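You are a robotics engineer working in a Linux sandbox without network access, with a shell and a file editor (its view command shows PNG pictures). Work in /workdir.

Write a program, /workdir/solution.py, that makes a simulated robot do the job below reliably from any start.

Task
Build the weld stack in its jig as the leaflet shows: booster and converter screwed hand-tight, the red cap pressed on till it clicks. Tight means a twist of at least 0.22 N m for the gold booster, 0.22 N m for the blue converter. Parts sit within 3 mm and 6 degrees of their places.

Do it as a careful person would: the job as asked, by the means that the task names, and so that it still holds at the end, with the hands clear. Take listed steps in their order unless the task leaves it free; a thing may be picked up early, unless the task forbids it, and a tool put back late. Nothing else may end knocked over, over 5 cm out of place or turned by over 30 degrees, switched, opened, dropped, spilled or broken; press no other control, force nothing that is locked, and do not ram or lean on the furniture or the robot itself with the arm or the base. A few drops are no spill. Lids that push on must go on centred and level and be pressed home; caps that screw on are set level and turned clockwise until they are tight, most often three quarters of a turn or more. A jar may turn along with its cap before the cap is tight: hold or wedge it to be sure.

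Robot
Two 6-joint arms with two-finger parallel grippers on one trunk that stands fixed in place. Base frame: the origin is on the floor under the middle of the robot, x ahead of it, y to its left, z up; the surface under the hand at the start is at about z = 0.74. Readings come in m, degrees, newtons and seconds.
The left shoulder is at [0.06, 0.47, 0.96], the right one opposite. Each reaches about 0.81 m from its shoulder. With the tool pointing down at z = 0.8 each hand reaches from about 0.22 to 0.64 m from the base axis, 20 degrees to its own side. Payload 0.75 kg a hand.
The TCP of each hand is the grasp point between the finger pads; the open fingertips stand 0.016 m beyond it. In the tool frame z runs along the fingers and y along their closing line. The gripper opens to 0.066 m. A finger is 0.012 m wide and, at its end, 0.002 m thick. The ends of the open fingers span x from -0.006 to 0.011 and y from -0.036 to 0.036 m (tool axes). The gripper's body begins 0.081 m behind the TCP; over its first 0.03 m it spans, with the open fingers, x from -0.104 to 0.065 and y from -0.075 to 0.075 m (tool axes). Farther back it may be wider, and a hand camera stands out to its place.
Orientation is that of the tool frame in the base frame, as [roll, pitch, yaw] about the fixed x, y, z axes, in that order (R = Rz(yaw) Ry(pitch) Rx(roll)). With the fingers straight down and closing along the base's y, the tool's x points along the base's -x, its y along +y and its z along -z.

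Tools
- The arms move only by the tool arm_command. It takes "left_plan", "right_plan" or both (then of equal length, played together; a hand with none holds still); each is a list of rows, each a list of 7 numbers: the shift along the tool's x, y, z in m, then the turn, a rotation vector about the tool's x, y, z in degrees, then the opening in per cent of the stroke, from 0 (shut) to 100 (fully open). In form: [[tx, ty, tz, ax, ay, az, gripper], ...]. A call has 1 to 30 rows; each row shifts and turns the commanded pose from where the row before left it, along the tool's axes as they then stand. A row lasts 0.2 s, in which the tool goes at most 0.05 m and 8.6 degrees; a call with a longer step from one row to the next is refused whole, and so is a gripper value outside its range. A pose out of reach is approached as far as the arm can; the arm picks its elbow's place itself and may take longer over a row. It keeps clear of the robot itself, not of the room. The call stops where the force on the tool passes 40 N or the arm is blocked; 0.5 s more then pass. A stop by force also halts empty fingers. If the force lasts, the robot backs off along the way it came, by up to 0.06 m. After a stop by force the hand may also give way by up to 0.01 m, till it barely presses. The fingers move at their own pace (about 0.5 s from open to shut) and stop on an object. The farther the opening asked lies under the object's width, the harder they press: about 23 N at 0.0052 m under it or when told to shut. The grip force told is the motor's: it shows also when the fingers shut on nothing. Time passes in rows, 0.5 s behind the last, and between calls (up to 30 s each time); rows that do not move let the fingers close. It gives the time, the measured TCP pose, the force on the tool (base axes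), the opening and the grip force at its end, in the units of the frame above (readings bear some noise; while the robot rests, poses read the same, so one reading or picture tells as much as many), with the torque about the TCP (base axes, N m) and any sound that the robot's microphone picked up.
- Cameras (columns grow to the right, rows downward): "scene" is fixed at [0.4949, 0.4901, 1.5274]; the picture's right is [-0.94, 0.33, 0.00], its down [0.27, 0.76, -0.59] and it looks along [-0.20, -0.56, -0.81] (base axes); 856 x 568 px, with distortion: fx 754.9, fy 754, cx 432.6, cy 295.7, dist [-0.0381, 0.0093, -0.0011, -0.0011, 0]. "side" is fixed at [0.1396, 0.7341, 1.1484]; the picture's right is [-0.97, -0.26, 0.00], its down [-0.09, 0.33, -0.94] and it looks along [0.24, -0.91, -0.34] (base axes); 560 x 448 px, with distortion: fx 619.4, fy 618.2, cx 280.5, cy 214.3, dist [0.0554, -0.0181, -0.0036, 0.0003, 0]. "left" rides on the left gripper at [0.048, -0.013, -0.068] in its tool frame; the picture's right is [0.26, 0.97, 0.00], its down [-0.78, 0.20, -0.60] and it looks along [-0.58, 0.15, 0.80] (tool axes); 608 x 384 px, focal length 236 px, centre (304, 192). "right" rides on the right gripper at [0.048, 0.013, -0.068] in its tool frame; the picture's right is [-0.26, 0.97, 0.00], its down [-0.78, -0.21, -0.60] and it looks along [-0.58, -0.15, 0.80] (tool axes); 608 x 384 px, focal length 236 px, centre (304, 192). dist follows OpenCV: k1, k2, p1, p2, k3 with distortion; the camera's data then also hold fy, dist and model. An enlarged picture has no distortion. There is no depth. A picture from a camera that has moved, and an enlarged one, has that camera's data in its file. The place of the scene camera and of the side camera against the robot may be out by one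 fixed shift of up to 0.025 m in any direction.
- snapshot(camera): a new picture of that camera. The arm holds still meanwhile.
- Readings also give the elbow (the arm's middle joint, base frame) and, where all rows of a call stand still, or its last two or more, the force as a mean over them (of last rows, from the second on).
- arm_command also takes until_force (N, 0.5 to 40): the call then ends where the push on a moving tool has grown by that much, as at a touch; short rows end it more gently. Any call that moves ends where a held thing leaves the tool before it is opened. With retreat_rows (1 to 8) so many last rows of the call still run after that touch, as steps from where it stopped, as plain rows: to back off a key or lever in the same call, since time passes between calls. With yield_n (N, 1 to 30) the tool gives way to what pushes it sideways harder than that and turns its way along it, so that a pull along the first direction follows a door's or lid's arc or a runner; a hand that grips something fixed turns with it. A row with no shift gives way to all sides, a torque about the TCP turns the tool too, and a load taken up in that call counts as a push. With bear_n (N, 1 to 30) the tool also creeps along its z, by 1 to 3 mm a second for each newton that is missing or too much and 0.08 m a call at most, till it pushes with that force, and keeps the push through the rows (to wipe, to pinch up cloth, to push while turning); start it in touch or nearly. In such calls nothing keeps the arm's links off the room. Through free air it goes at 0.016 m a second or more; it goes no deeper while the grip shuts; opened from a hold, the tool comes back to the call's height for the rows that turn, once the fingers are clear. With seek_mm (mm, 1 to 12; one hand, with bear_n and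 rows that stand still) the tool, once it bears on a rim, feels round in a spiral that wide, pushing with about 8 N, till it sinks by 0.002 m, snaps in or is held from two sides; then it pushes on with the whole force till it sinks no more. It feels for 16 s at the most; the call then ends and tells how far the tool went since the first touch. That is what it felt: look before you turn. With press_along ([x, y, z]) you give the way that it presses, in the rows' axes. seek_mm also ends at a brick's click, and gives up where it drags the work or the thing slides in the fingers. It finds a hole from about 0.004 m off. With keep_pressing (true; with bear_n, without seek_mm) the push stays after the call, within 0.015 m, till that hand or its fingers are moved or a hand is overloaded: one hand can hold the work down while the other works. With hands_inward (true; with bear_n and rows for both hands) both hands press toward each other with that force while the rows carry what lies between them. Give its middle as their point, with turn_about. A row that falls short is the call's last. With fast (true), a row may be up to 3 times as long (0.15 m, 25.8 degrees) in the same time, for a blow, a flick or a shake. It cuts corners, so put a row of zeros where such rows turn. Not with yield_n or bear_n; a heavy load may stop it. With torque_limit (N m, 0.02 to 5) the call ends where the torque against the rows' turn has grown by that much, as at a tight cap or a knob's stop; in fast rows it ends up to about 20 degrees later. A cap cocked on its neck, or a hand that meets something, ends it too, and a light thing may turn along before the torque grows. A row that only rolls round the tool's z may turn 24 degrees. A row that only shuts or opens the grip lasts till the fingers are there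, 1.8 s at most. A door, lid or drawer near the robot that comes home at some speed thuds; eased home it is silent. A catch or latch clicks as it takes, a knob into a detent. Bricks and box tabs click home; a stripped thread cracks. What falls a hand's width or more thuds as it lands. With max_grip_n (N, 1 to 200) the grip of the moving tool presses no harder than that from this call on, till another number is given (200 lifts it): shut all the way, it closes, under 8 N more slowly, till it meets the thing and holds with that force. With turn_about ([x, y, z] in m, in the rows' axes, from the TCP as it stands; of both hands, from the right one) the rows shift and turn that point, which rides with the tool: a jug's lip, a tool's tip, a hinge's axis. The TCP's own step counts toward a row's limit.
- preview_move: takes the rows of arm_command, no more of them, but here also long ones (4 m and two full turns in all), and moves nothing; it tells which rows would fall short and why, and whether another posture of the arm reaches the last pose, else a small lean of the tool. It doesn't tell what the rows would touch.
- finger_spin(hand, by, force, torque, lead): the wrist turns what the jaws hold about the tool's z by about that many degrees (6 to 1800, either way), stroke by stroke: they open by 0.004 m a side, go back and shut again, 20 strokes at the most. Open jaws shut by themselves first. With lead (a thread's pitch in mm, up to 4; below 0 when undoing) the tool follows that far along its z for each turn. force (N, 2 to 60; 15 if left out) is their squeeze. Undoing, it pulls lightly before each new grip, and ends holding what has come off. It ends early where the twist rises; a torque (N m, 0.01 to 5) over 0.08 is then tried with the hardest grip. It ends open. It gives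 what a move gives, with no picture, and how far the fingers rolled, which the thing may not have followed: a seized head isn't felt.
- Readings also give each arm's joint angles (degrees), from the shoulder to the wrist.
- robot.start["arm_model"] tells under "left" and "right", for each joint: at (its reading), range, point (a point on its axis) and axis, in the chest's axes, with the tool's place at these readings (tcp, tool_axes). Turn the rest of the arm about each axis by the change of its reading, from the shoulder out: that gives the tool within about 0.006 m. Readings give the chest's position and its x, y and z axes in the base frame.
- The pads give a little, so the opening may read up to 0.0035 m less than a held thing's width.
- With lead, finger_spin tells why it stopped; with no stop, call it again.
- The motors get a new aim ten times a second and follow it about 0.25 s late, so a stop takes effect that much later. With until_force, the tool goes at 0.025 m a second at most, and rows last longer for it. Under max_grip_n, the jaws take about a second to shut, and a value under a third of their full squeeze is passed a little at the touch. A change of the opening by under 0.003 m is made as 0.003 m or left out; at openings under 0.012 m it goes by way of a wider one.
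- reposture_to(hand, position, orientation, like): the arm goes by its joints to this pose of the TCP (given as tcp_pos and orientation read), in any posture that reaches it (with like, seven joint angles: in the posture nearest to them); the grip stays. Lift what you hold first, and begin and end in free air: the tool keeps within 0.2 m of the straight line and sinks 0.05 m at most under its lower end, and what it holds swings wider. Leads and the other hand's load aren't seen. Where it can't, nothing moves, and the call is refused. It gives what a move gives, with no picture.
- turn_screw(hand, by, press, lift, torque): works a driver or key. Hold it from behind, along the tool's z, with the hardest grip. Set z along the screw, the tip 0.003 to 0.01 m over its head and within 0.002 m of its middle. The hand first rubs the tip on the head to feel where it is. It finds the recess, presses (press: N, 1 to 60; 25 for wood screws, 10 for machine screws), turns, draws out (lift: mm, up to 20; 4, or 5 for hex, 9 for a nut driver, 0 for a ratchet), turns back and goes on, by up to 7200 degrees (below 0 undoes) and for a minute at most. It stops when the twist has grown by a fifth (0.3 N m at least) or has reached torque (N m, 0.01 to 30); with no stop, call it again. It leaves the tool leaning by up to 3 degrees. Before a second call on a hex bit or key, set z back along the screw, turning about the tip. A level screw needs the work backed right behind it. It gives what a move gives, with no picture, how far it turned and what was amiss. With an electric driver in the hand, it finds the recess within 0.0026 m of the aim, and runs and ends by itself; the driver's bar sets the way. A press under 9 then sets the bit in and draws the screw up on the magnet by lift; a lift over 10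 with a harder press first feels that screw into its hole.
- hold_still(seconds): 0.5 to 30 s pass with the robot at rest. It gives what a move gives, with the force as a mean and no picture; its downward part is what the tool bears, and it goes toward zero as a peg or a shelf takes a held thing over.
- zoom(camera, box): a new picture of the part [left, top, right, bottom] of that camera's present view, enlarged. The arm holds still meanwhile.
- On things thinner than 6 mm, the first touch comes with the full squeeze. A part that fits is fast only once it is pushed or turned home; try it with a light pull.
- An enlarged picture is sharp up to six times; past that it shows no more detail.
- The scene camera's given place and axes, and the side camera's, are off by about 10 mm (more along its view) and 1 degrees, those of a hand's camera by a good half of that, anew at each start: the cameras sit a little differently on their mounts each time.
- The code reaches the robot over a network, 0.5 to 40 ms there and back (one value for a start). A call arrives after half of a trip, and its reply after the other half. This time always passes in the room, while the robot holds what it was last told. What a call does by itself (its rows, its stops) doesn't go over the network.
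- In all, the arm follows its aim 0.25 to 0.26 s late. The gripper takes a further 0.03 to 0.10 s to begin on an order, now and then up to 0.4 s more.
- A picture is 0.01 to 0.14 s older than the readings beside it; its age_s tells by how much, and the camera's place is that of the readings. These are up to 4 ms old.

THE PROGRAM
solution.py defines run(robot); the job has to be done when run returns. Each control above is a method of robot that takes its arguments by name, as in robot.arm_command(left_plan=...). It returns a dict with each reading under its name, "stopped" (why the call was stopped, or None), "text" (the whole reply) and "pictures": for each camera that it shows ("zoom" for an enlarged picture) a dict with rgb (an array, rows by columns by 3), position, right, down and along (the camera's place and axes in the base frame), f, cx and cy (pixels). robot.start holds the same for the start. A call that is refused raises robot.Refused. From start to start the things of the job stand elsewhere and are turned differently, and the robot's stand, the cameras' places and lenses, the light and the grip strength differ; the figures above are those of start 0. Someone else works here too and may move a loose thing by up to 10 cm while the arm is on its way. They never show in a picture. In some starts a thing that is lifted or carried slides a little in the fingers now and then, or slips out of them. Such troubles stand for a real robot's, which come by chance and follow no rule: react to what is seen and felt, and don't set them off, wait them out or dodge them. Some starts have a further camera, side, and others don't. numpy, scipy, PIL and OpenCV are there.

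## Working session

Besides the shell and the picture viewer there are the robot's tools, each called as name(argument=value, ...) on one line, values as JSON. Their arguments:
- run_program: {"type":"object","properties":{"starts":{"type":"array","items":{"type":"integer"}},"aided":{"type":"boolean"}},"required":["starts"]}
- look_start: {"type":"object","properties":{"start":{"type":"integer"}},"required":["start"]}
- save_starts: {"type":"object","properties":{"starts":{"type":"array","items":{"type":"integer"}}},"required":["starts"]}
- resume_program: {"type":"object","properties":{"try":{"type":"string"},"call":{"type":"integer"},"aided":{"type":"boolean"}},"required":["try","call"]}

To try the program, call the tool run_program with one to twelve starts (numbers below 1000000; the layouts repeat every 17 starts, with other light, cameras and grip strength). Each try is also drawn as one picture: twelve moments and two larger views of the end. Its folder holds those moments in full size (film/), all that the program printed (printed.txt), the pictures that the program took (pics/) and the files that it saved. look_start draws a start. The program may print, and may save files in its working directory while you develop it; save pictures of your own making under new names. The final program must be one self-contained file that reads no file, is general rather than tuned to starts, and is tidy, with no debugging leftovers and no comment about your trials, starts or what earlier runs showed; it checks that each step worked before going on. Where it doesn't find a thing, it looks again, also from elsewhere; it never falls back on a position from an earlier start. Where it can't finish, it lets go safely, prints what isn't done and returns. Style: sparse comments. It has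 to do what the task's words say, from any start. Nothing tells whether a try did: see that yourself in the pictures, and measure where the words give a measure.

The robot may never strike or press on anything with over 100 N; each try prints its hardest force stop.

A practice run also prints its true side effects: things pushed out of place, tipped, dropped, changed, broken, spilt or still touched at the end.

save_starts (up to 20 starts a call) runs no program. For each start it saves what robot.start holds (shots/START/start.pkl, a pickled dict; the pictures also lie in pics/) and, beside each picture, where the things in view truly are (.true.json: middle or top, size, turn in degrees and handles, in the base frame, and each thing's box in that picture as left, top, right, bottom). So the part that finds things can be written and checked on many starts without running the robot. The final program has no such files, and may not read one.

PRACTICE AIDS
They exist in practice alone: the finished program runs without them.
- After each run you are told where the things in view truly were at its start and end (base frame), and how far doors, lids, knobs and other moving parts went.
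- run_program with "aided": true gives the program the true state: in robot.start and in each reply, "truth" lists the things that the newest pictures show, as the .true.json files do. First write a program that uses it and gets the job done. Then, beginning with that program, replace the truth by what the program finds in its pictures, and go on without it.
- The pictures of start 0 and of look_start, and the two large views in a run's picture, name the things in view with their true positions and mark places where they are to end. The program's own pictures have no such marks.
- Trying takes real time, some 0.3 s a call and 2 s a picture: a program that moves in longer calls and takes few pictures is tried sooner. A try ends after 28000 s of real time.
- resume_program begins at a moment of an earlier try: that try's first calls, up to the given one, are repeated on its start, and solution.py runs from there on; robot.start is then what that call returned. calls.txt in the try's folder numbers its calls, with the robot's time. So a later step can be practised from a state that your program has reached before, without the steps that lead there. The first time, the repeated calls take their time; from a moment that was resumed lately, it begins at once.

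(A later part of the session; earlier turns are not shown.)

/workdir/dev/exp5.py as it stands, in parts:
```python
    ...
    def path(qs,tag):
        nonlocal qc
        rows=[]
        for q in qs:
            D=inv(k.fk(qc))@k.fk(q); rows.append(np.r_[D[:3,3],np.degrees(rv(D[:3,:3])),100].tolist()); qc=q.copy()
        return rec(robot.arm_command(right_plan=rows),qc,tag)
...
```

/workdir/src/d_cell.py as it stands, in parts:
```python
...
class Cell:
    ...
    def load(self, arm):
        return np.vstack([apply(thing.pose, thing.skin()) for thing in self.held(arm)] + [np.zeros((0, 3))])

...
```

```bash
cd /workdir && cut -c1-170 runs/016_start0/printed.txt | head -150; ls runs/016_start0 runs/016_start0/dbg
```

```text
[111 122s] plan horn 0.3010032775704593 right 0.0 29.999999999999996
[115 127s] before horn | horn 0.72
[115 127s] moved by [ 0.2402  0.3137 -0.5837]
[118 129s]   glide 23.5 [1.7 0.4 0.3] lag 0.0 [-0.5  0.9 -1.3  1.3 -0.1 -1.3] [-3.3 -3.7  1.7]
[119 130s]   glide 16.1 [-0.5 -0.5 -0.3] lag 0.4 [-0.   0.9 -0.8  1.3 -0.8 -1.3] [-2.5 -3.5  0.8]
[120 131s]   glide 11.0 [-0.2  1.   0.6] lag 0.7 [ 0.5  1.  -1.3  1.3 -0.3 -1.1] [-3.2 -4.1  0.1]
[121 131s]   glide 7.3 [-0.1 -0.2 -0.1] lag 0.6 [ 0.4  1.  -1.3  1.  -0.3 -0.1] [-2.9 -3.5  1.2]
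[122 132s]   glide 5.8 [-0.1  0.2  0.1] lag 1.6 [ 0.7  1.1 -1.3  0.7 -0.  -0. ] [-1.7 -3.6  0.9]
[123 133s]   glide 3.2 [-0.   0.1  0.1] lag 0.9 [ 0.6  1.  -1.3  0.7  0.   0.4] [-1.9 -3.8  1.4]
[124 134s]   glide 2.3 [-0.3  0.3  0.2] lag 1.2 [ 1.   1.1 -1.3  0.8 -0.2  0.5] [-2.1 -3.5  1.8]
[125 134s]   glide 0.5 [-0.1 -0.5 -0.3] lag 0.6 [ 0.7  0.9 -1.2  0.6 -0.3  0.3] [-3.3 -3.9  0.7]
[126 135s]   glide -0.1 [ 0.4 -0.4 -0.2] lag 0.5 [ 0.3  0.9 -1.1  0.9 -0.5 -0.1] [-2.4 -3.4  1.8]
[126 135s] short 0 miss [-0.401   0.3781  0.0567  0.0095 -0.0631 -0.3605]
[128 137s] opening 0.0418 for 0.042
[129 140s] lifted [-0.0952 -1.3    -1.3    -0.5458  0.2753  1.3   ] [-0.5 -0.6 -5. ] 0.0418
[131 141s] held horn | horn 0.68
[131 141s] in hand moved [-0.3079 -0.5197 -0.1531 -0.5515  0.2568 -0.2111]
[132 142s]   glide 49.6 [0.9 1.8 0. ] lag 0.0 [ 0.   0.7  1.3  1.3 -1.3 -1.3] [ 0.5  0.3 -1.4]
[133 143s]   glide 38.0 [1.7 2.2 0. ] lag 0.0 [-0.1  0.5  0.7  1.3 -1.3 -1.3] [-0.8 -1.9 -1.9]
[134 144s]   glide 29.5 [1.9 2.6 0. ] lag 0.0 [ 0.1  0.7 -0.5  1.3 -1.3 -1.3] [-2.7 -4.5 -1.3]
[135 144s]   glide 29.2 [-0.1 -0.6  0. ] lag 7.7 [ 0.1  1.3 -0.9  1.3 -1.3 -1.3] [-4.9 -8.5  6.8]
[136 145s]   glide 28.7 [-1.1 -2.3  0. ] lag 15.2 [ 0.4  1.3 -0.1  0.8 -1.3 -1.3] [ -7.  -11.5  13. ]
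[140 152s] plan first washer 0.6293326418045475 left 200.0 29.999999999999996
[144 156s] before first washer | first washer 0.65
[144 156s] moved by [-0.3181  0.533  -0.2911]
[146 158s]   glide 27.5 [-1.   1.  -0.8] lag 0.0 [ 0.4  1.1 -0.8  1.3 -0.5 -1.3] [-3.6  2.1  1.6]
[147 159s]   glide 19.3 [ 0.6 -0.8  0.6] lag 0.0 [ 0.5  1.1 -1.3  1.3 -0.3 -1.3] [-4.4  2.3  1.7]
[148 160s]   glide 11.7 [-0.  -0.8  0.4] lag 0.0 [ 0.7  1.  -1.   1.3 -0.  -1.3] [-3.9  1.   1.7]
[149 160s]   glide 8.1 [-1.  -0.3 -0.1] lag 0.3 [ 1.3  0.9 -0.6  1.3 -0.5 -0.4] [-3.   2.   1.6]
[150 161s]   glide 5.1 [ 0.1 -0.1  0.1] lag 0.0 [ 1.3  0.9 -0.4  1.3 -1.2 -0.1] [-3.1  2.3  1.2]
[151 162s]   glide 3.8 [ 1.2  0.7 -0.1] lag 0.4 [ 0.8  1.  -0.8  1.3 -1.3 -0.4] [-2.7  2.2  1.4]
[152 163s]   glide 3.4 [ 0.1  1.1 -0.5] lag 0.4 [-0.1  1.1 -0.9  1.3 -0.5 -0.6] [-3.2  1.9  1.5]
[153 164s]   glide 2.7 [ 0.4  0.9 -0.4] lag 0.0 [-1.2  1.  -0.5  1.3 -0.9 -1.3] [-4.   0.8  1. ]
[154 164s]   glide 2.8 [-0.3  0.1 -0.1] lag 0.3 [-1.3  1.  -0.3  1.3 -1.  -1.3] [-2.5  2.   1.1]
[155 165s]   glide 0.5 [ 0.8 -0.9  0.7] lag 0.0 [-1.3  0.9 -0.4  1.3 -1.2 -1.3] [-2.6  0.6  1.9]
[156 166s]   glide 0.9 [-1.4  0.1 -0.4] lag 0.7 [-0.7  1.  -0.5  1.3 -0.4 -0.7] [-3.7  1.3  1.4]
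[157 166s]   glide 0.7 [-1.4  0.1 -0.4] lag 0.8 [-0.1  0.8  0.8  1.3 -1.3 -1.3] [-0.5 -0.2  0.5]
[158 167s]   glide -0.2 [-1.  -0.7  0.1] lag 0.2 [ 0.8  0.6  1.3  1.3 -1.3 -1.3] [ 1.1 -0.6  0.6]
[159 168s]   glide -1.1 [ 1.  -0.3  0.4] lag 0.0 [ 0.9  0.5  1.3  1.3 -1.3 -1.3] [ 0.6 -0.4 -0.5]
[160 169s]   glide -1.5 [ 1.5 -0.6  0.7] lag 0.0 [ 0.2  0.4  0.9  1.3 -0.4 -0.9] [-1.3  1.   0.5]
[161 169s]   glide -0.8 [ 1.4 -0.2  0.4] lag 0.0 [-0.3  0.5 -0.   1.1 -0.1 -0.5] [-3.   1.5  0.8]
[162 170s]   glide 0.5 [-0.2  1.2 -0.6] lag 0.5 [-1.3  0.6 -0.4  1.3  0.2 -1. ] [-4.1  0.8  1.3]
[163 171s]   glide 0.7 [-1.3  0.2 -0.4] lag 1.0 [-1.3  0.5  0.6  1.3 -0.8 -1.3] [-3.3  1.5  0.6]
[164 172s]   glide 0.6 [-1.7  0.7 -0.8] lag 1.2 [-0.6  0.4  1.3  1.3 -1.3 -1.3] [ 0.9 -0.9  0.6]
[165 172s]   glide -1.3 [ 1.6 -2.1  1.5] lag 0.0 [ 0.1  0.2  1.3  1.3 -1.3 -1.3] [2.3 0.7 5.6]
[166 173s]   glide -1.2 [ 1.6 -2.1  1.5] lag 0.0 [ 0.5  0.3 -0.3  0.5  1.   0.2] [-1.4  0.4  0.8]
[167 174s]   glide 1.5 [-1.7  1.3 -1.1] lag 1.5 [ 1.3  0.5 -0.5  0.4  0.3  0.4] [-2.9  2.7  0.1]
[168 175s]   glide 0.3 [-0.4  0.6 -0.4] lag 0.6 [ 0.8  0.2  1.3  1.3 -1.2 -1.3] [ 2.1 -0.6  0.3]
[169 175s]   glide -0.1 [ 0.4  0.4 -0.1] lag 0.5 [ 0.3  0.1  1.3  1.3 -1.3 -1.3] [ 1.9 -0.8  0.2]
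[169 175s] short 0 miss [-0.2455 -0.5707  0.0996  0.133   0.0811  0.2794]
[171 177s] opening 0.0286 for 0.03
[172 180s] lifted [ 0.4912 -1.1392 -0.1348  1.3    -1.3    -0.4978] [ 0.5 -0.3 -1.6] 0.0286
[174 181s] held first washer | first washer 0.73
[174 181s] in hand moved [-0.7773 -0.6819  0.1778  0.0738 -0.3912 -0.0497]
[175 182s]   glide 56.7 [-0.   0.4  0. ] lag 0.0 [ 0.4  1.3 -0.3 -0.3  0.2  0.9] [0.9 0.  0.9]
[176 183s]   glide 48.5 [-0.3 -0.4  0. ] lag 0.0 [ 0.3  1.3 -0.1  1.3 -0.1 -1. ] [-0.1 -0.6  1.2]
[177 184s]   glide 39.5 [-0.2 -0.7  0. ] lag 0.0 [ 0.7  1.2  0.1  1.3 -0.5 -1.3] [0.7 0.3 1.5]
[178 184s]   glide 28.6 [ 1.2 -0.9  0. ] lag 0.0 [ 0.7  1.1 -0.2  1.3 -0.5 -1.3] [-2.4  1.9  1.4]
[179 185s]   glide 21.2 [ 0.3 -0.1  0. ] lag 0.6 [ 0.8  1.1 -0.2  1.3 -0.4 -1.3] [-4.1  1.5  4.4]
[180 186s]   glide 20.8 [-1.3  1.1  0. ] lag 7.2 [ 0.8  1.3 -0.5  1.3 -0.7 -1.2] [-6.9  5.9  9.4]
[181 186s]   glide 19.5 [-2.4  2.2  0. ] lag 12.9 [ 0.7  1.3  0.2  0.9 -1.3 -0.3] [-7.7  5.2 13.3]
[182 187s]   glide 18.2 [-2.8  2.9  0. ] lag 18.1 [ 0.5  1.3  0.8 -0.5 -1.3 -0.6] [-8.4  7.7 21.5]
[186 194s] plan ring 2.000912581361403 left 70.0 29.999999999999996
[190 198s] before ring | ring 0.72
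[190 198s] moved by [-0.0804  0.181  -0.2446]
[193 200s]   glide 23.7 [-0.4  0.1 -0. ] lag 0.0 [-0.5  0.9  1.2 -0.6 -0.4  0.7] [-0.4 -0.4  0.2]
[194 201s]   glide 14.9 [0.4 0.6 0.4] lag 0.0 [-1.1  0.8  1.2 -0.4  0.   0.2] [-0.4 -1.9  1.7]
[195 202s]   glide 10.6 [ 0.7 -0.4 -0.1] lag 0.6 [-1.3  0.9  0.9 -0.5 -0.2  0.2] [-0.4 -0.8  0.8]
[196 202s]   glide 6.4 [ 0.2 -0.1 -0. ] lag 0.0 [-1.3  0.9  0.8 -0.4  0.1  0.2] [ 0.4 -0.9  0.1]
[197 203s]   glide 4.4 [-0.2  0.2  0.1] lag 0.2 [-1.2  0.8  1.  -0.5  0.   0.3] [ 0.7 -0.8  2.1]
[198 204s]   glide 2.5 [0.2 0.1 0.1] lag 0.0 [-1.3  0.8  1.  -0.3 -0.   0.1] [ 0.  -2.   1.4]
[199 205s]   glide 1.8 [0.3 0.1 0.1] lag 0.5 [-1.3  0.8  1.  -0.6 -0.1 -0.1] [-0.3 -0.6  2. ]
[200 205s]   glide 0.6 [-0.5 -0.2 -0.2] lag 0.5 [-1.1  0.9  1.  -0.5  0.1  0.2] [-0.1 -0.5  1. ]
[201 206s]   glide -0.3 [-0.5 -0.7 -0.5] lag 0.3 [-0.5  0.9  0.8 -0.3  0.   0.3] [ 0.5 -0.2  1.9]
[202 207s]   glide -0.8 [-0.2 -0.8 -0.5] lag 0.0 [ 0.3  1.   0.4  0.   0.4 -0. ] [ 0.9 -0.5  1.2]
[203 208s]   glide -1.9 [ 0.7 -0.5 -0.2] lag 0.0 [ 0.9  0.9 -0.3  0.4  1.  -0.3] [-1.2  3.   1. ]
[204 208s]   glide -0.9 [0.3 0.3 0.2] lag 0.0 [ 0.5  0.9 -0.7  0.7  1.3 -1.3] [-1.3  2.6  1.5]
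[204 208s] short 0 miss [ 0.5669  0.1485  0.8184 -0.0513 -0.5852 -0.3376]
[206 210s] opening 0.0515 for 0.054
[207 213s] lifted [ 0.1778 -1.1002  0.0684 -0.718   0.6018  1.3   ] [ 0.3 -0.4 -2.6] 0.0515
[209 214s] held ring | ring 0.68
[209 214s] in hand moved [-0.0555  0.0892 -0.6347 -0.3186  0.7735  0.182 ]
[210 215s]   glide 52.9 [0.4 0.  0. ] lag 0.0 [ 0.5  0.9  0.5 -1.3 -0.6  1.3] [-2.1  2.3  0.6]
[211 216s]   glide 44.6 [ 0.2 -0.4  0. ] lag 0.0 [ 0.8  0.8  0.7 -1.3 -1.2  1.3] [-2.5  2.1  0.7]
[212 217s]   glide 37.0 [-0.6  0.3  0. ] lag 0.5 [ 1.   0.9  0.4 -1.3 -0.1  1.3] [-0.9  1.2  1.5]
[213 217s]   glide 28.7 [-0.  -0.5  0. ] lag 0.1 [ 1.3  0.8  0.5 -1.3 -0.5  1.3] [-1.1  2.2  0.5]
[214 218s]   glide 20.9 [ 0.1 -1.3  0. ] lag 0.3 [ 1.3  0.9  0.2 -1.3 -0.8  1.3] [-3.8  3.2  3.6]
[215 219s]   glide 19.9 [ 0.2 -1.   0. ] lag 6.2 [ 1.3  1.3 -0.5 -1.3 -1.3  0.1] [-7.1  6.6 14.7]
[216 220s]   glide 17.9 [ 0.1 -0.5  0. ] lag 10.9 [ 0.9  1.3 -0.9 -1.2 -1.3  1.3] [-8.4  9.9 24.1]
[217 220s]   glide 17.7 [-0.3 -0.4  0. ] lag 16.7 [ 1.   1.3 -1.3 -1.3 -1.3  1.3] [-12.7  14.   31.5]
[221 226s] plan cap 1.6053307138760997 right 10.0 29.999999999999996
[226 231s] before cap | cap 0.76
[226 231s] moved by [-0.3927 -0.6833  0.7115]
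[228 233s]   glide 23.0 [1.3 0.  0.8] lag 0.0 [-1.3  0.8 -1.  -0.5 -0.5 -0.7] [-1.2 -2.6  1.7]
[229 234s]   glide 15.0 [0.7 0.  0.4] lag 0.0 [-1.3  0.7 -1.1 -0.4 -0.1 -1.3] [-2.  -2.2  1.1]
[230 235s]   glide 11.0 [0.6 0.4 0.3] lag 1.1 [-1.3  0.9 -1.3 -0.4 -0.2 -1.3] [-2.  -2.2  1.9]
[231 235s]   glide 7.3 [0.2 0.5 0.1] lag 1.0 [-1.3  0.9 -1.3  0.1  0.1 -1.3] [-1.2 -3.1  2.6]
[232 236s]   glide 4.1 [ 0.3 -0.6  0.2] lag 0.3 [-1.3  0.7 -1.3 -0.  -0.3 -1.3] [-2.1 -3.1  1.3]
[233 237s]   glide 3.3 [-0.2 -0.3 -0.1] lag 0.8 [-1.3  0.8 -1.2 -0.3 -0.4 -1.3] [-1.8 -2.9  0.9]
[234 238s]   glide 1.3 [ 0.1 -0.2  0. ] lag 0.0 [-1.3  0.7 -1.1 -0.1 -0.3 -1.3] [-1.2 -3.2  1.9]
[235 238s]   glide 0.1 [-0.6 -0.8 -0.3] lag 0.0 [-1.3  0.7 -1.   0.7  0.5 -1.3] [-2.  -1.1  2. ]
[236 239s]   glide 0.0 [-0.7 -0.9 -0.4] lag 0.0 [-1.3  0.6 -0.3  0.1  0.  -1.3] [-0.8 -1.8  0.8]
[237 240s]   glide -0.3 [-0.8 -1.7 -0.4] lag 0.0 [-1.3  0.5  0.6  0.1  0.3 -1.2] [-0.7  0.6  1. ]
[238 240s]   glide -1.4 [0.8 0.7 0.4] lag 0.0 [-1.   0.2  1.2 -0.6 -0.  -0.6] [0.8 1.7 0.3]
[239 241s]   glide -1.8 [1.7 1.7 0.9] lag 0.0 [-1.   0.1  0.1  0.7  1.1 -1.3] [-0.2 -0.3  0.3]
[240 242s]   glide -1.1 [1.5 1.4 0.8] lag 0.0 [-1.3  0.1 -1.2  0.8  1.3 -1.3] [-1.2 -1.8 -0.1]
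[241 243s]   glide 0.9 [-2.  -2.3 -1.1] lag 0.9 [-1.3  0.2 -0.7  0.8  1.3 -1.3] [-1.  -2.6 -0.7]
[242 244s]   glide -0.0 [-1.4  0.1 -0.8] lag 0.3 [-0.4 -0.1  1.3 -0.5 -0.6 -0.5] [ 1.4  2.  -0.6]
[243 244s]   glide -0.3 [-0.4  0.5 -0.2] lag 0.0 [ 0.9 -0.1  1.3 -0.7 -0.5 -0.2] [ 1.9  2.8 -0.3]
[243 244s] short 0 miss [-0.5296 -0.4283  0.3133  0.1905  0.2705  0.1599]
[245 246s] opening 0.0169 for 0.018000000000000002
[246 249s] lifted [ 0.2263 -1.1416 -0.5276 -0.5663  0.5107 -0.1159] [-0.8 -0.9 -1.3] 0.0169
[248 250s] held cap | cap 0.77
[248 250s] in hand moved [ 0.1297 -0.6425  0.2734  0.3321  0.1558 -0.1891]
[249 251s]   glide 54.7 [-0.2 -0.   0. ] lag 0.0 [ 0.7  1.1  0.2 -1.2 -0.8  0.3] [0.4 1.  1.7]
[250 252s]   glide 46.7 [ 0.3 -0.1  0. ] lag 0.0 [ 0.3  1.1  0.2 -1.3 -1.1 -0.3] [-0.4  1.6  1.3]
[251 252s]   glide 38.0 [1.  1.2 0. ] lag 0.0 [ 0.   1.1 -0.1 -1.3 -1.3  0.3] [0.3 0.6 0.7]
[252 253s]   glide 28.3 [1.4 2.1 0. ] lag 0.0 [-0.1  1.1 -0.9 -1.3 -1.3  0.9] [-1.2 -1.5  0.6]
[253 254s]   glide 22.0 [1.5 2.6 0. ] lag 1.6 [-0.3  1.3 -1.3 -1.3 -1.3  0.3] [-3.8 -4.4  5.7]
[254 255s]   glide 20.5 [-1.2  0.6  0. ] lag 7.5 [ 0.   1.3 -1.3 -0.8 -1.3  0.6] [ -8.7 -11.6  16.5]
[255 255s]   glide 17.1 [-3.8 -0.1  0. ] lag 11.0 [ 1.3  1.3 -1.3 -0.2 -1.3  0. ] [ -9.4 -15.3  22. ]
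[256 256s]   glide 16.5 [-4.3 -0.4  0. ] lag 16.1 [ 1.3  1.3 -1.  -0.8 -1.3  0.9] [ -9.  -15.5  25.4]
[261 263s] plan converter 0.3148907205598036 right 180.0 -90.0
[265 268s] before converter | converter 0.68
[265 268s] moved by [ 0.1872 -0.065  -0.4386]
[267 270s]   glide 24.7 [-1.5  0.7 -0. ] lag 0.0 [ 1.3  0.8  1.3 -1.1 -1.3  1.3] [1.5 0.9 1.5]
[268 271s]   glide 16.1 [ 0.7  0.4 -0. ] lag 0.0 [ 1.3  0.9  0.9 -1.2 -0.4  1.3] [1.  1.5 0.7]
[269 272s]   glide 9.4 [ 1.   1.1 -0. ] lag 0.0 [ 1.3  0.8  0.8 -0.6 -0.8  1.3] [ 0.1 -0.1  1.2]
[270 273s]   glide 6.1 [ 1.4  1.1 -0. ] lag 0.0 [ 1.3  0.9 -0.  -0.6 -0.4  1.3] [-1.  -0.9  0.5]
[271 274s]   glide 3.8 [ 1.5  0.9 -0. ] lag 0.0 [ 1.2  1.  -1.3 -0.5  1.   1.1] [-3.9 -4.2  0.3]
[272 274s]   glide 3.4 [-0.6 -1.2  0. ] lag 0.0 [ 0.8  0.9 -1.1 -0.6  1.3  0.9] [-3.4 -3.2  0.7]
[273 275s]   glide 3.6 [-0.6 -1.2  0. ] lag 0.4 [ 0.2  0.7  0.6 -0.6 -0.3  0.4] [0.1 0.5 1.2]
[274 276s]   glide 2.9 [-0.  -0.8  0. ] lag 0.1 [-0.6  0.4  1.3 -0.6 -1.3 -0.1] [2.3 2.4 0.7]
[275 276s]   glide 1.9 [-0.1 -0.5  0. ] lag 0.2 [-0.8  0.4  1.3 -0.5 -1.2 -0.3] [1.9 1.  0.7]
[276 277s]   glide 1.7 [-0.  -0.4  0. ] lag 1.2 [-0.9  0.5  1.3 -0.5 -1.3 -0.4] [2.1 1.2 0.6]
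[277 278s]   glide 1.4 [-0.4 -0.6  0. ] lag 2.1 [-1.   0.6  1.3 -0.6 -1.3 -0.5] [0.7 1.2 1.1]
[278 279s]   glide -0.7 [ 1.2  1.  -0. ] lag 0.4 [-1.   0.5  1.3 -0.5 -1.3 -0.6] [1.6 2.3 0.7]
[279 279s]   glide -0.9 [ 1.1  1.2 -0. ] lag 0.0 [-0.7  0.7 -0.2 -0.5  0.4 -0.4] [-2.6 -2.3  0.1]
[280 280s]   glide 0.4 [-1.5 -0.2 -0. ] lag 0.4 [ 0.1  0.8 -0.2 -0.6  0.8  0.3] [-3.6 -3.4  1.5]
[281 281s]   glide 0.4 [-1.5 -0.1 -0. ] lag 0.7 [ 1.1  0.5  1.3 -0.4 -1.1  0.9] [0.3 0.5 0.6]
[282 282s]   glide -2.4 [ 1.3  1.1 -0. ] lag 0.0 [ 1.3  0.2  1.3 -0.2 -1.3  1.3] [ 1.9  1.9 -0.4]
[283 282s]   glide -2.4 [ 1.8  0.9 -0. ] lag 0.0 [ 1.2  0.4 -0.5 -0.3  1.2  1. ] [-2.1 -1.5  0.2]
[284 283s]   glide 1.7 [-0.2 -0.9  0. ] lag 1.7 [ 0.5  0.6 -0.8 -0.3  0.6  0.6] [-2.7 -2.6  0.5]
[285 284s]   glide 1.7 [-0.3 -0.9  0. ] lag 2.0 [-0.2  0.5  0.3 -0.3 -0.3  0.1] [-1.2 -1.1  0.8]
[286 285s]   glide 1.3 [-0.6 -0.5  0. ] lag 1.9 [-0.5  0.3  1.3 -0.3 -0.9 -0.2] [ 1.5  2.3 -0.5]
[287 285s]   glide -0.6 [ 0.6  0.7 -0. ] lag 0.3 [-0.2  0.1  1.3 -0.5 -1.   0.2] [1.8 2.5 0. ]
[288 286s]   glide -0.7 [ 0.7  0.8 -0. ] lag 0.0 [ 0.   0.2  0.1 -0.5  0.3  0.3] [0.3 0.6 0.2]
[289 287s]   glide -0.7 [ 0.6  0.8 -0. ] lag 0.0 [ 0.3  0.4 -1.3 -0.4  1.3  0.5] [-2. -2.  0.]
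[290 288s]   glide 2.0 [-0.9 -0.  -0. ] lag 2.0 [ 0.8  0.6 -1.3 -0.3  1.2  0.7] [-4.  -2.4 -0.3]
[291 288s]   glide 2.1 [-0.8 -0.3 -0. ] lag 2.4 [ 1.2  0.5 -0.3 -0.3  0.3  1.1] [-1.  -0.1 -0.2]
runs/016_start0:
calls.txt
dbg
film
film.png
pics
printed.txt
solution.py

runs/016_start0/dbg:
0115_0_before.png
0131_0_held.png
0144_0_before.png
0174_0_held.png
0190_0_before.png
0209_0_held.png
0226_0_before.png
0248_0_held.png
0265_0_before.png
0304_0_held.png
0319_0_before.png
0338_0_held.png
```

```bash
cd /workdir && ls runs; for f in dev/exp5.py dev/exp6.py dev/exp7.py dev/exp8.py; do echo "== $f"; cat $f; done; sed -n 118,127p runs/016_start0/calls.txt | cut -c1-250
```

```text
002_start0
003_start0
004_start0
005_start0
005_start14
006_start0
006_start17
006_start7
006_start8
007_start0
008_start0
009_start0
010_start0
011_start0
012_start0
013_start0
014_start0
015_start0
016_start0
== dev/exp5.py
from kin import *; import pickle,os
from ana3 import qfine
def run(robot):
    h='right'; k=Kin(h); log=[]
    def rec(r,qc,tag):
        q,_=qfine(k,r,h); log.append(dict(t=r['time'],qc=qc.copy(),q=q,tag=tag,F=r.get(h+'_mean force',r[h+'_force']),M=r[h+'_wrist_torque'],p=r[h+'_tcp_pos'],raw=qof(r,h),T=Tof(r,h))); return q
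    robot.reposture_to(hand='left',position=[.33,.4,1.02],orientation=[180,0,180])
    T=tool([.465,-.012,.9],.85,np.radians(35)); q0=k.ik(T); qc=q0.copy()
    def go(q,tag):
        nonlocal qc
        qc=q.copy(); T=k.fk(q); rec(robot.reposture_to(hand=h,position=T[:3,3].tolist(),orientation=euler(T),like=like(q)),qc,tag)
    go(q0,'go')
    def path(qs,tag):
        nonlocal qc
        rows=[]
        for q in qs:
            D=inv(k.fk(qc))@k.fk(q); rows.append(np.r_[D[:3,3],np.degrees(rv(D[:3,:3])),100].tolist()); qc=q.copy()
        return rec(robot.arm_command(right_plan=rows),qc,tag)
    step=np.radians([.03,.2,.1,.06,.06,.06])
    for g,n in((1,16),(-1,32),(1,16)):
        for i in range(n): go(qc+g*step,'tri')
    for i in range(8): path([qc],'zero')
    for i in range(8): path([qc+step*.01],'tiny')
    for g,n in((1,16),(-1,32),(1,16)):
        for i in range(n): path([qc+g*step],'tri2')
    pickle.dump(log,open('log.pkl','wb'))
== dev/exp6.py
from kin import *; import pickle,os
from ana3 import qfine
def run(robot):
    h='right'; k=Kin(h); log=[]
    robot.reposture_to(hand='left',position=[.33,.4,1.02],orientation=[180,0,180])
    T=tool([.44,-.05,.95],.85,np.radians(35)); T0=T.copy()
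    def go(): robot.reposture_to(hand=h,position=T0[:3,3].tolist(),orientation=euler(T0),like=like(k.ik(T0)))
    for name,step,rows in [('dn',s,1) for s in(.05,.1,.2,.4,.8,1.6)]+[('dn',.05,8),('dn',.2,8)]:
        T=T0.copy(); go(); d=T[:3,:3].T@[0,0,-.001]
        robot.arm_command(right_plan=[np.r_[d*4,0,0,0,100].tolist()]*10); T[2,3]-=.04; E=[]
        for i in range(30):
            r=robot.arm_command(right_plan=[np.r_[d*step,0,0,0,100].tolist()]*rows); T[2,3]-=step*rows/1000
            M=Tof(r,h); E.append(np.r_[(M-T)[:3,3]*1000,np.degrees(rv(M[:3,:3]@T[:3,:3].T))])
        E=np.array(E); log.append(E)
        print(name,step,rows,'sd',E.std(0).round(2),'sd of step',np.diff(E,axis=0).std(0).round(2))
    pickle.dump(log,open('log.pkl','wb'))
== dev/exp7.py
from kin import *; import pickle,os
def run(robot):
    h='right'; k=Kin(h); log=[]
    robot.reposture_to(hand='left',position=[.33,.4,1.02],orientation=[180,0,180])
    T=tool([.44,-.05,.95],.85,np.radians(35)); T0=T.copy()
    def go(): return robot.reposture_to(hand=h,position=T0[:3,3].tolist(),orientation=euler(T0),like=like(k.ik(T0)))
    for row in([0,.00002,0,0,0,0],[0,.00004,0,0,0,0],[0,.00007,0,0,0,0],[0,.00013,0,0,0,0],[0,.00027,0,0,0,0],[0,0,0,0,0,.004],[0,0,0,0,0,.013],[0,0,0,0,0,.04],[0,0,0,0,0,.07],[0,0,0,0,0,.13],[0,0,0,0,0,.27]):
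        go(); r=robot.arm_command(right_plan=[(np.sign(row)*[0,.003,0,0,0,2]).tolist()+[100]]); A=Tof(r,h)
        for i in range(4): r=robot.arm_command(right_plan=[row+[100]]*30)
        D=inv(A)@Tof(r,h); print(row,'want',np.array(row)*120*[1000,1000,1000,1,1,1],'got',(D[:3,3]*1000).round(1),np.degrees(rv(D[:3,:3])).round(1))
    for ax in(5,4):
      for step in(.1,.2,.4,.8):
        T=T0.copy(); go(); E=[]; row=np.zeros(7); row[ax]=step*(1 if ax==5 else -1); row[6]=100
        for i in range(20):
            r=robot.arm_command(right_plan=[row.tolist()]); T[:3,:3]=T[:3,:3]@rot(np.radians(row[3:6]))
            M=inv(T)@Tof(r,h); E.append(np.r_[M[:3,3]*1000,np.degrees(rv(M[:3,:3]))])
        E=np.array(E); log.append(E)
        print(ax,step,'sd',E.std(0).round(2),'sd of step',np.diff(E,axis=0).std(0).round(2))
    pickle.dump(log,open('log.pkl','wb'))
== dev/exp8.py
from kin import *; import pickle,os
def run(robot):
    log=[]
    def go(h,T): return robot.reposture_to(hand=h,position=T[:3,3].tolist(),orientation=euler(T),like=like(Kin(h).ik(T)))
    go('left',tool([.33,.4,1.02],0,0))
    for az,tilt in((.3,0),(1.87,0),(1.1,0.4)):
        r=go('right',tool([.36,-.12,.93],az,tilt)); log.append((r,robot.snapshot(camera='side')['pictures']['side'],robot.snapshot(camera='scene')['pictures']['scene']))
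    pickle.dump(log,open('log.pkl','wb'))
118 129.2 s arm_command
119 129.9 s arm_command
120 130.7 s arm_command
121 131.4 s arm_command
122 132.2 s arm_command
123 132.9 s arm_command
124 133.6 s arm_command
125 134.4 s arm_command
126 135.1 s arm_command
127 136.5 s arm_command
```

```bash
cd /workdir && for r in 011 012 013; do echo == $r; cut -c1-200 runs/${r}_start0/printed.txt | head -30; done
```

```text
== 011
dn 0.05 1 sd [0.2  0.31 0.89 0.09 0.08 0.  ] sd of step [0.06 0.1  0.08 0.03 0.02 0.  ]
dn 0.1 1 sd [0.15 0.13 1.24 0.07 0.06 0.  ] sd of step [0.12 0.09 0.23 0.03 0.03 0.  ]
dn 0.2 1 sd [0.32 0.31 0.93 0.09 0.1  0.04] sd of step [0.13 0.14 0.3  0.04 0.05 0.04]
dn 0.4 1 sd [0.16 0.22 1.19 0.08 0.07 0.05] sd of step [0.15 0.14 0.53 0.06 0.05 0.03]
dn 0.8 1 sd [0.26 0.37 0.62 0.05 0.05 0.03] sd of step [0.23 0.25 0.56 0.06 0.05 0.03]
dn 1.6 1 sd [0.33 0.31 0.63 0.07 0.06 0.05] sd of step [0.33 0.29 0.53 0.08 0.07 0.03]
dn 0.05 8 sd [0.22 0.27 1.71 0.13 0.12 0.01] sd of step [0.1  0.11 0.21 0.03 0.03 0.01]
dn 0.2 8 sd [1.07 1.38 1.94 0.09 0.08 0.05] sd of step [0.31 0.26 0.85 0.11 0.09 0.05]
== 012
[0, 2e-05, 0, 0, 0, 0] want [0.  2.4 0.  0.  0.  0. ] got [4.2 1.6 3.9] [-0.   0.3 -0.2]
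[0, 4e-05, 0, 0, 0, 0] want [0.  4.8 0.  0.  0.  0. ] got [1.2 1.1 1.5] [-0.1  0.  -0.1]
[0, 7e-05, 0, 0, 0, 0] want [0.  8.4 0.  0.  0.  0. ] got [-0. 11.  0.] [ 0.   0.1 -0.1]
[0, 0.00013, 0, 0, 0, 0] want [ 0.  15.6  0.   0.   0.   0. ] got [ 0.4 11.8  0.6] [ 0.   0.1 -0.1]
[0, 0.00027, 0, 0, 0, 0] want [ 0.  32.4  0.   0.   0.   0. ] got [-0.  34.9 -1.4] [ 0.1 -0.2 -0. ]
[0, 0, 0, 0, 0, 0.004] want [0.   0.   0.   0.   0.   0.48] got [ 1.9 -0.5  0.5] [-0.   0.2  0.3]
[0, 0, 0, 0, 0, 0.013] want [0.   0.   0.   0.   0.   1.56] got [-0.   0.2  0.1] [ 0.1 -0.   1.2]
[0, 0, 0, 0, 0, 0.04] want [0.  0.  0.  0.  0.  4.8] got [-0.3  0.5 -0.4] [-0.1 -0.   4.5]
[0, 0, 0, 0, 0, 0.07] want [0.  0.  0.  0.  0.  8.4] got [-0.7 -0.6 -0.1] [ 0.3 -0.1  8.7]
[0, 0, 0, 0, 0, 0.13] want [ 0.   0.   0.   0.   0.  15.6] got [ 1.  -0.4  0.2] [ 0.1  0.2 15.4]
[0, 0, 0, 0, 0, 0.27] want [ 0.   0.   0.   0.   0.  32.4] got [ 0.2 -0.7  0.2] [ 0.2 -0.2 32.6]
5 0.1 sd [0.14 0.28 0.1  0.07 0.03 0.16] sd of step [0.06 0.25 0.05 0.07 0.03 0.2 ]
5 0.2 sd [0.11 0.59 0.07 0.17 0.03 0.15] sd of step [0.08 0.53 0.07 0.18 0.04 0.2 ]
5 0.4 sd [0.15 0.43 0.08 0.15 0.05 0.16] sd of step [0.09 0.56 0.1  0.2  0.05 0.22]
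5 0.8 sd [0.46 0.78 0.15 0.17 0.09 0.19] sd of step [0.31 0.53 0.08 0.17 0.07 0.27]
4 0.1 sd [1.46 0.38 1.4  0.11 0.2  0.15] sd of step [0.52 0.28 0.38 0.11 0.11 0.12]
4 0.2 sd [1.56 0.33 1.89 0.09 0.23 0.12] sd of step [0.86 0.27 0.43 0.1  0.21 0.1 ]
4 0.4 sd [3.22 0.64 3.22 0.16 0.44 0.14] sd of step [0.74 0.86 0.59 0.22 0.17 0.18]
4 0.8 sd [4.15 0.69 3.11 0.19 0.51 0.13] sd of step [1.05 0.76 0.99 0.24 0.26 0.2 ]
== 013
```

```bash
cd /workdir && ls runs/0{07,08,09,10}_start0 | head -50; cat dev/ana3.py | head -20; cat > /tmp/q.py <<'E'
import pickle,numpy as np,sys
sys.path.insert(0,'/workdir/dev')
np.set_printoptions(precision=3,suppress=True,linewidth=200)
log=pickle.load(open('/workdir/runs/010_start0/log.pkl','rb'))
Q=np.degrees([l['q'] for l in log]); C=np.degrees([l['qc'] for l in log])
for j in range(6):
    steps=np.linspace(.05,.4,3501); a=[abs(np.exp(2j*np.pi*Q[:,j]/s).mean()) for s in steps]; k=np.argsort(a)[::-1][0]
    print(j,steps[k],a[k], 'at .0879', abs(np.exp(2j*np.pi*Q[:,j]/(360/4096)).mean()))
for l,q,c in list(zip(log,Q,C))[:40]: print(l['tag'],c-C[0],q-Q[0])
E
python3 /tmp/q.py
```

```text
runs/007_start0:
calls.txt
film
film.png
pics
printed.txt
solution.py

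runs/008_start0:
calls.txt
film
film.png
pics
printed.txt
solution.py

runs/009_start0:
calls.txt
film
film.png
log.pkl
pics
printed.txt
solution.py

runs/010_start0:
calls.txt
film
film.png
log.pkl
pics
printed.txt
solution.py
import sys; sys.path.insert(0,'/workdir/dev')
from kin import *; import pickle
def qfine(k,r,h):
    q0=q=qof(r,h); T=Tof(r,h); El=np.array(r[h+'_elbow'])
    for _ in range(2):
        F,a,p=k.frames(q); Je=np.cross(a,p[2]-p).T; Je[:,2:]=0
        e=np.r_[(T[:3,3]-F[:3,3])/6e-5,rv(T[:3,:3]@F[:3,:3].T)/6e-4,(El-p[2])/6e-5,(q0-q)/5e-4]; J=k.jac(q)
        J=np.vstack([J[:3]/6e-5,J[3:]/6e-4,Je/6e-5,np.eye(6)/5e-4])
        q=q+np.linalg.lstsq(J,e,rcond=None)[0]
    return q,e
def grav(k,q):
    T,a,p=k.frames(q); E,W=p[2],p[3]
    return np.array([[np.cross(c-p[j],[0,0,-1.])@a[j]*(j<n) for c,n in((E,2),(W,3),(W+T[:3,2]*.1,6),(W+T[:3,0]*.1,6))] for j in range(6)])
if __name__=='__main__':
  for sn in(0,7,8,17):
    log=pickle.load(open(f'runs/006_start{sn}/log.pkl','rb'))
    print(log[0]['chest position'],log[0]['chest axes'])
    for h in('right','left'):
        k=Kin(h); R=[]; prev=None
        for r in log:
0 0.3537 0.23787174025161378 at .0879 0.030494428884248744
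1 0.11120000000000001 0.3090443530896408 at .0879 0.10514232846055512
2 0.2324 0.2665734446541063 at .0879 0.05296942522035906
3 0.1603 0.28236175764710436 at .0879 0.07656556918872275
4 0.1011 0.20918330474698027 at .0879 0.15426155717544365
5 0.09920000000000001 0.5081805024839122 at .0879 0.10104892001168285
go [0. 0. 0. 0. 0. 0.] [0. 0. 0. 0. 0. 0.]
tri [0.03 0.2  0.1  0.06 0.06 0.06] [-0.077  0.358  0.142  0.107  0.134 -0.18 ]
tri [0.06 0.4  0.2  0.12 0.12 0.12] [-0.066  0.382  0.264  0.114  0.018 -0.179]
tri [0.09 0.6  0.3  0.18 0.18 0.18] [-0.076  0.615  0.302  0.353 -0.073 -0.195]
tri [0.12 0.8  0.4  0.24 0.24 0.24] [-0.082  0.844  0.363  0.296  0.003 -0.177]
tri [0.15 1.   0.5  0.3  0.3  0.3 ] [-0.084  0.952  0.695  0.309 -0.028 -0.182]
tri [0.18 1.2  0.6  0.36 0.36 0.36] [-0.071  1.336  0.746  0.499  0.19  -0.206]
tri [0.21 1.4  0.7  0.42 0.42 0.42] [-0.084  1.329  0.806  0.589  0.193 -0.206]
tri [0.24 1.6  0.8  0.48 0.48 0.48] [-0.074  1.631  0.902  0.598  0.364 -0.204]
tri [0.27 1.8  0.9  0.54 0.54 0.54] [-0.055  1.77   0.901  0.644  0.451 -0.118]
tri [0.3 2.  1.  0.6 0.6 0.6] [-0.07   2.001  1.06   0.804  0.36  -0.142]
tri [0.33 2.2  1.1  0.66 0.66 0.66] [-0.006  2.142  1.351  0.802  0.33  -0.083]
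tri [0.36 2.4  1.2  0.72 0.72 0.72] [-0.027  2.481  1.339  0.937  0.35  -0.135]
tri [0.39 2.6  1.3  0.78 0.78 0.78] [ 0.035  2.516  1.573  0.916  0.358 -0.105]
tri [0.42 2.8  1.4  0.84 0.84 0.84] [0.076 2.716 1.627 0.928 0.327 0.001]
tri [0.45 3.   1.5  0.9  0.9  0.9 ] [0.102 3.069 1.646 0.917 0.51  0.077]
tri [0.48 3.2  1.6  0.96 0.96 0.96] [0.133 3.049 1.944 0.962 0.44  0.073]
tri [0.45 3.   1.5  0.9  0.9  0.9 ] [0.149 3.153 1.961 1.009 0.801 0.102]
tri [0.42 2.8  1.4  0.84 0.84 0.84] [0.158 3.16  1.948 1.016 0.788 0.103]
tri [0.39 2.6  1.3  0.78 0.78 0.78] [0.157 3.162 1.876 1.015 0.819 0.104]
tri [0.36 2.4  1.2  0.72 0.72 0.72] [0.178 3.181 1.81  0.813 0.596 0.2  ]
tri [0.33 2.2  1.1  0.66 0.66 0.66] [0.17  3.178 1.79  0.606 0.57  0.195]
tri [0.3 2.  1.  0.6 0.6 0.6] [0.142 3.184 1.72  0.585 0.495 0.191]
tri [0.27 1.8  0.9  0.54 0.54 0.54] [0.163 3.177 1.567 0.6   0.468 0.193]
tri [0.24 1.6  0.8  0.48 0.48 0.48] [0.169 3.164 1.307 0.603 0.623 0.194]
tri [0.21 1.4  0.7  0.42 0.42 0.42] [0.151 3.148 1.277 0.388 0.215 0.187]
tri [0.18 1.2  0.6  0.36 0.36 0.36] [0.151 3.148 1.223 0.301 0.252 0.217]
tri [0.15 1.   0.5  0.3  0.3  0.3 ] [0.072 3.102 1.218 0.117 0.219 0.085]
tri [0.12 0.8  0.4  0.24 0.24 0.24] [0.066 3.088 1.2   0.112 0.192 0.084]
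tri [0.09 0.6  0.3  0.18 0.18 0.18] [0.063 3.032 0.852 0.11  0.253 0.084]
tri [0.06 0.4  0.2  0.12 0.12 0.12] [0.023 2.889 0.64  0.09  0.241 0.075]
tri [0.03 0.2  0.1  0.06 0.06 0.06] [-0.012  2.622  0.647  0.074  0.258  0.009]
tri [ 0.  0.  0. -0.  0.  0.] [-0.073  2.406  0.597  0.123  0.179 -0.088]
tri [-0.03 -0.2  -0.1  -0.06 -0.06 -0.06] [-0.116  1.928  0.574  0.188 -0.414 -0.817]
tri [-0.06 -0.4  -0.2  -0.12 -0.12 -0.12] [-0.142  1.906  0.497  0.197 -0.449 -0.889]
tri [-0.09 -0.6  -0.3  -0.18 -0.18 -0.18] [-0.212  1.774  0.188  0.291 -0.3   -1.037]
tri [-0.12 -0.8  -0.4  -0.24 -0.24 -0.24] [-0.31   1.588  0.071  0.344 -0.192 -1.148]
tri [-0.15 -1.   -0.5  -0.3  -0.3  -0.3 ] [-0.325  1.402 -0.008  0.283 -0.191 -1.283]
tri [-0.18 -1.2  -0.6  -0.36 -0.36 -0.36] [-0.354  1.245 -0.093  0.34  -0.182 -1.277]
tri [-0.21 -1.4  -0.7  -0.42 -0.42 -0.42] [-0.33   0.98  -0.107 -0.311 -0.261 -1.157]
```

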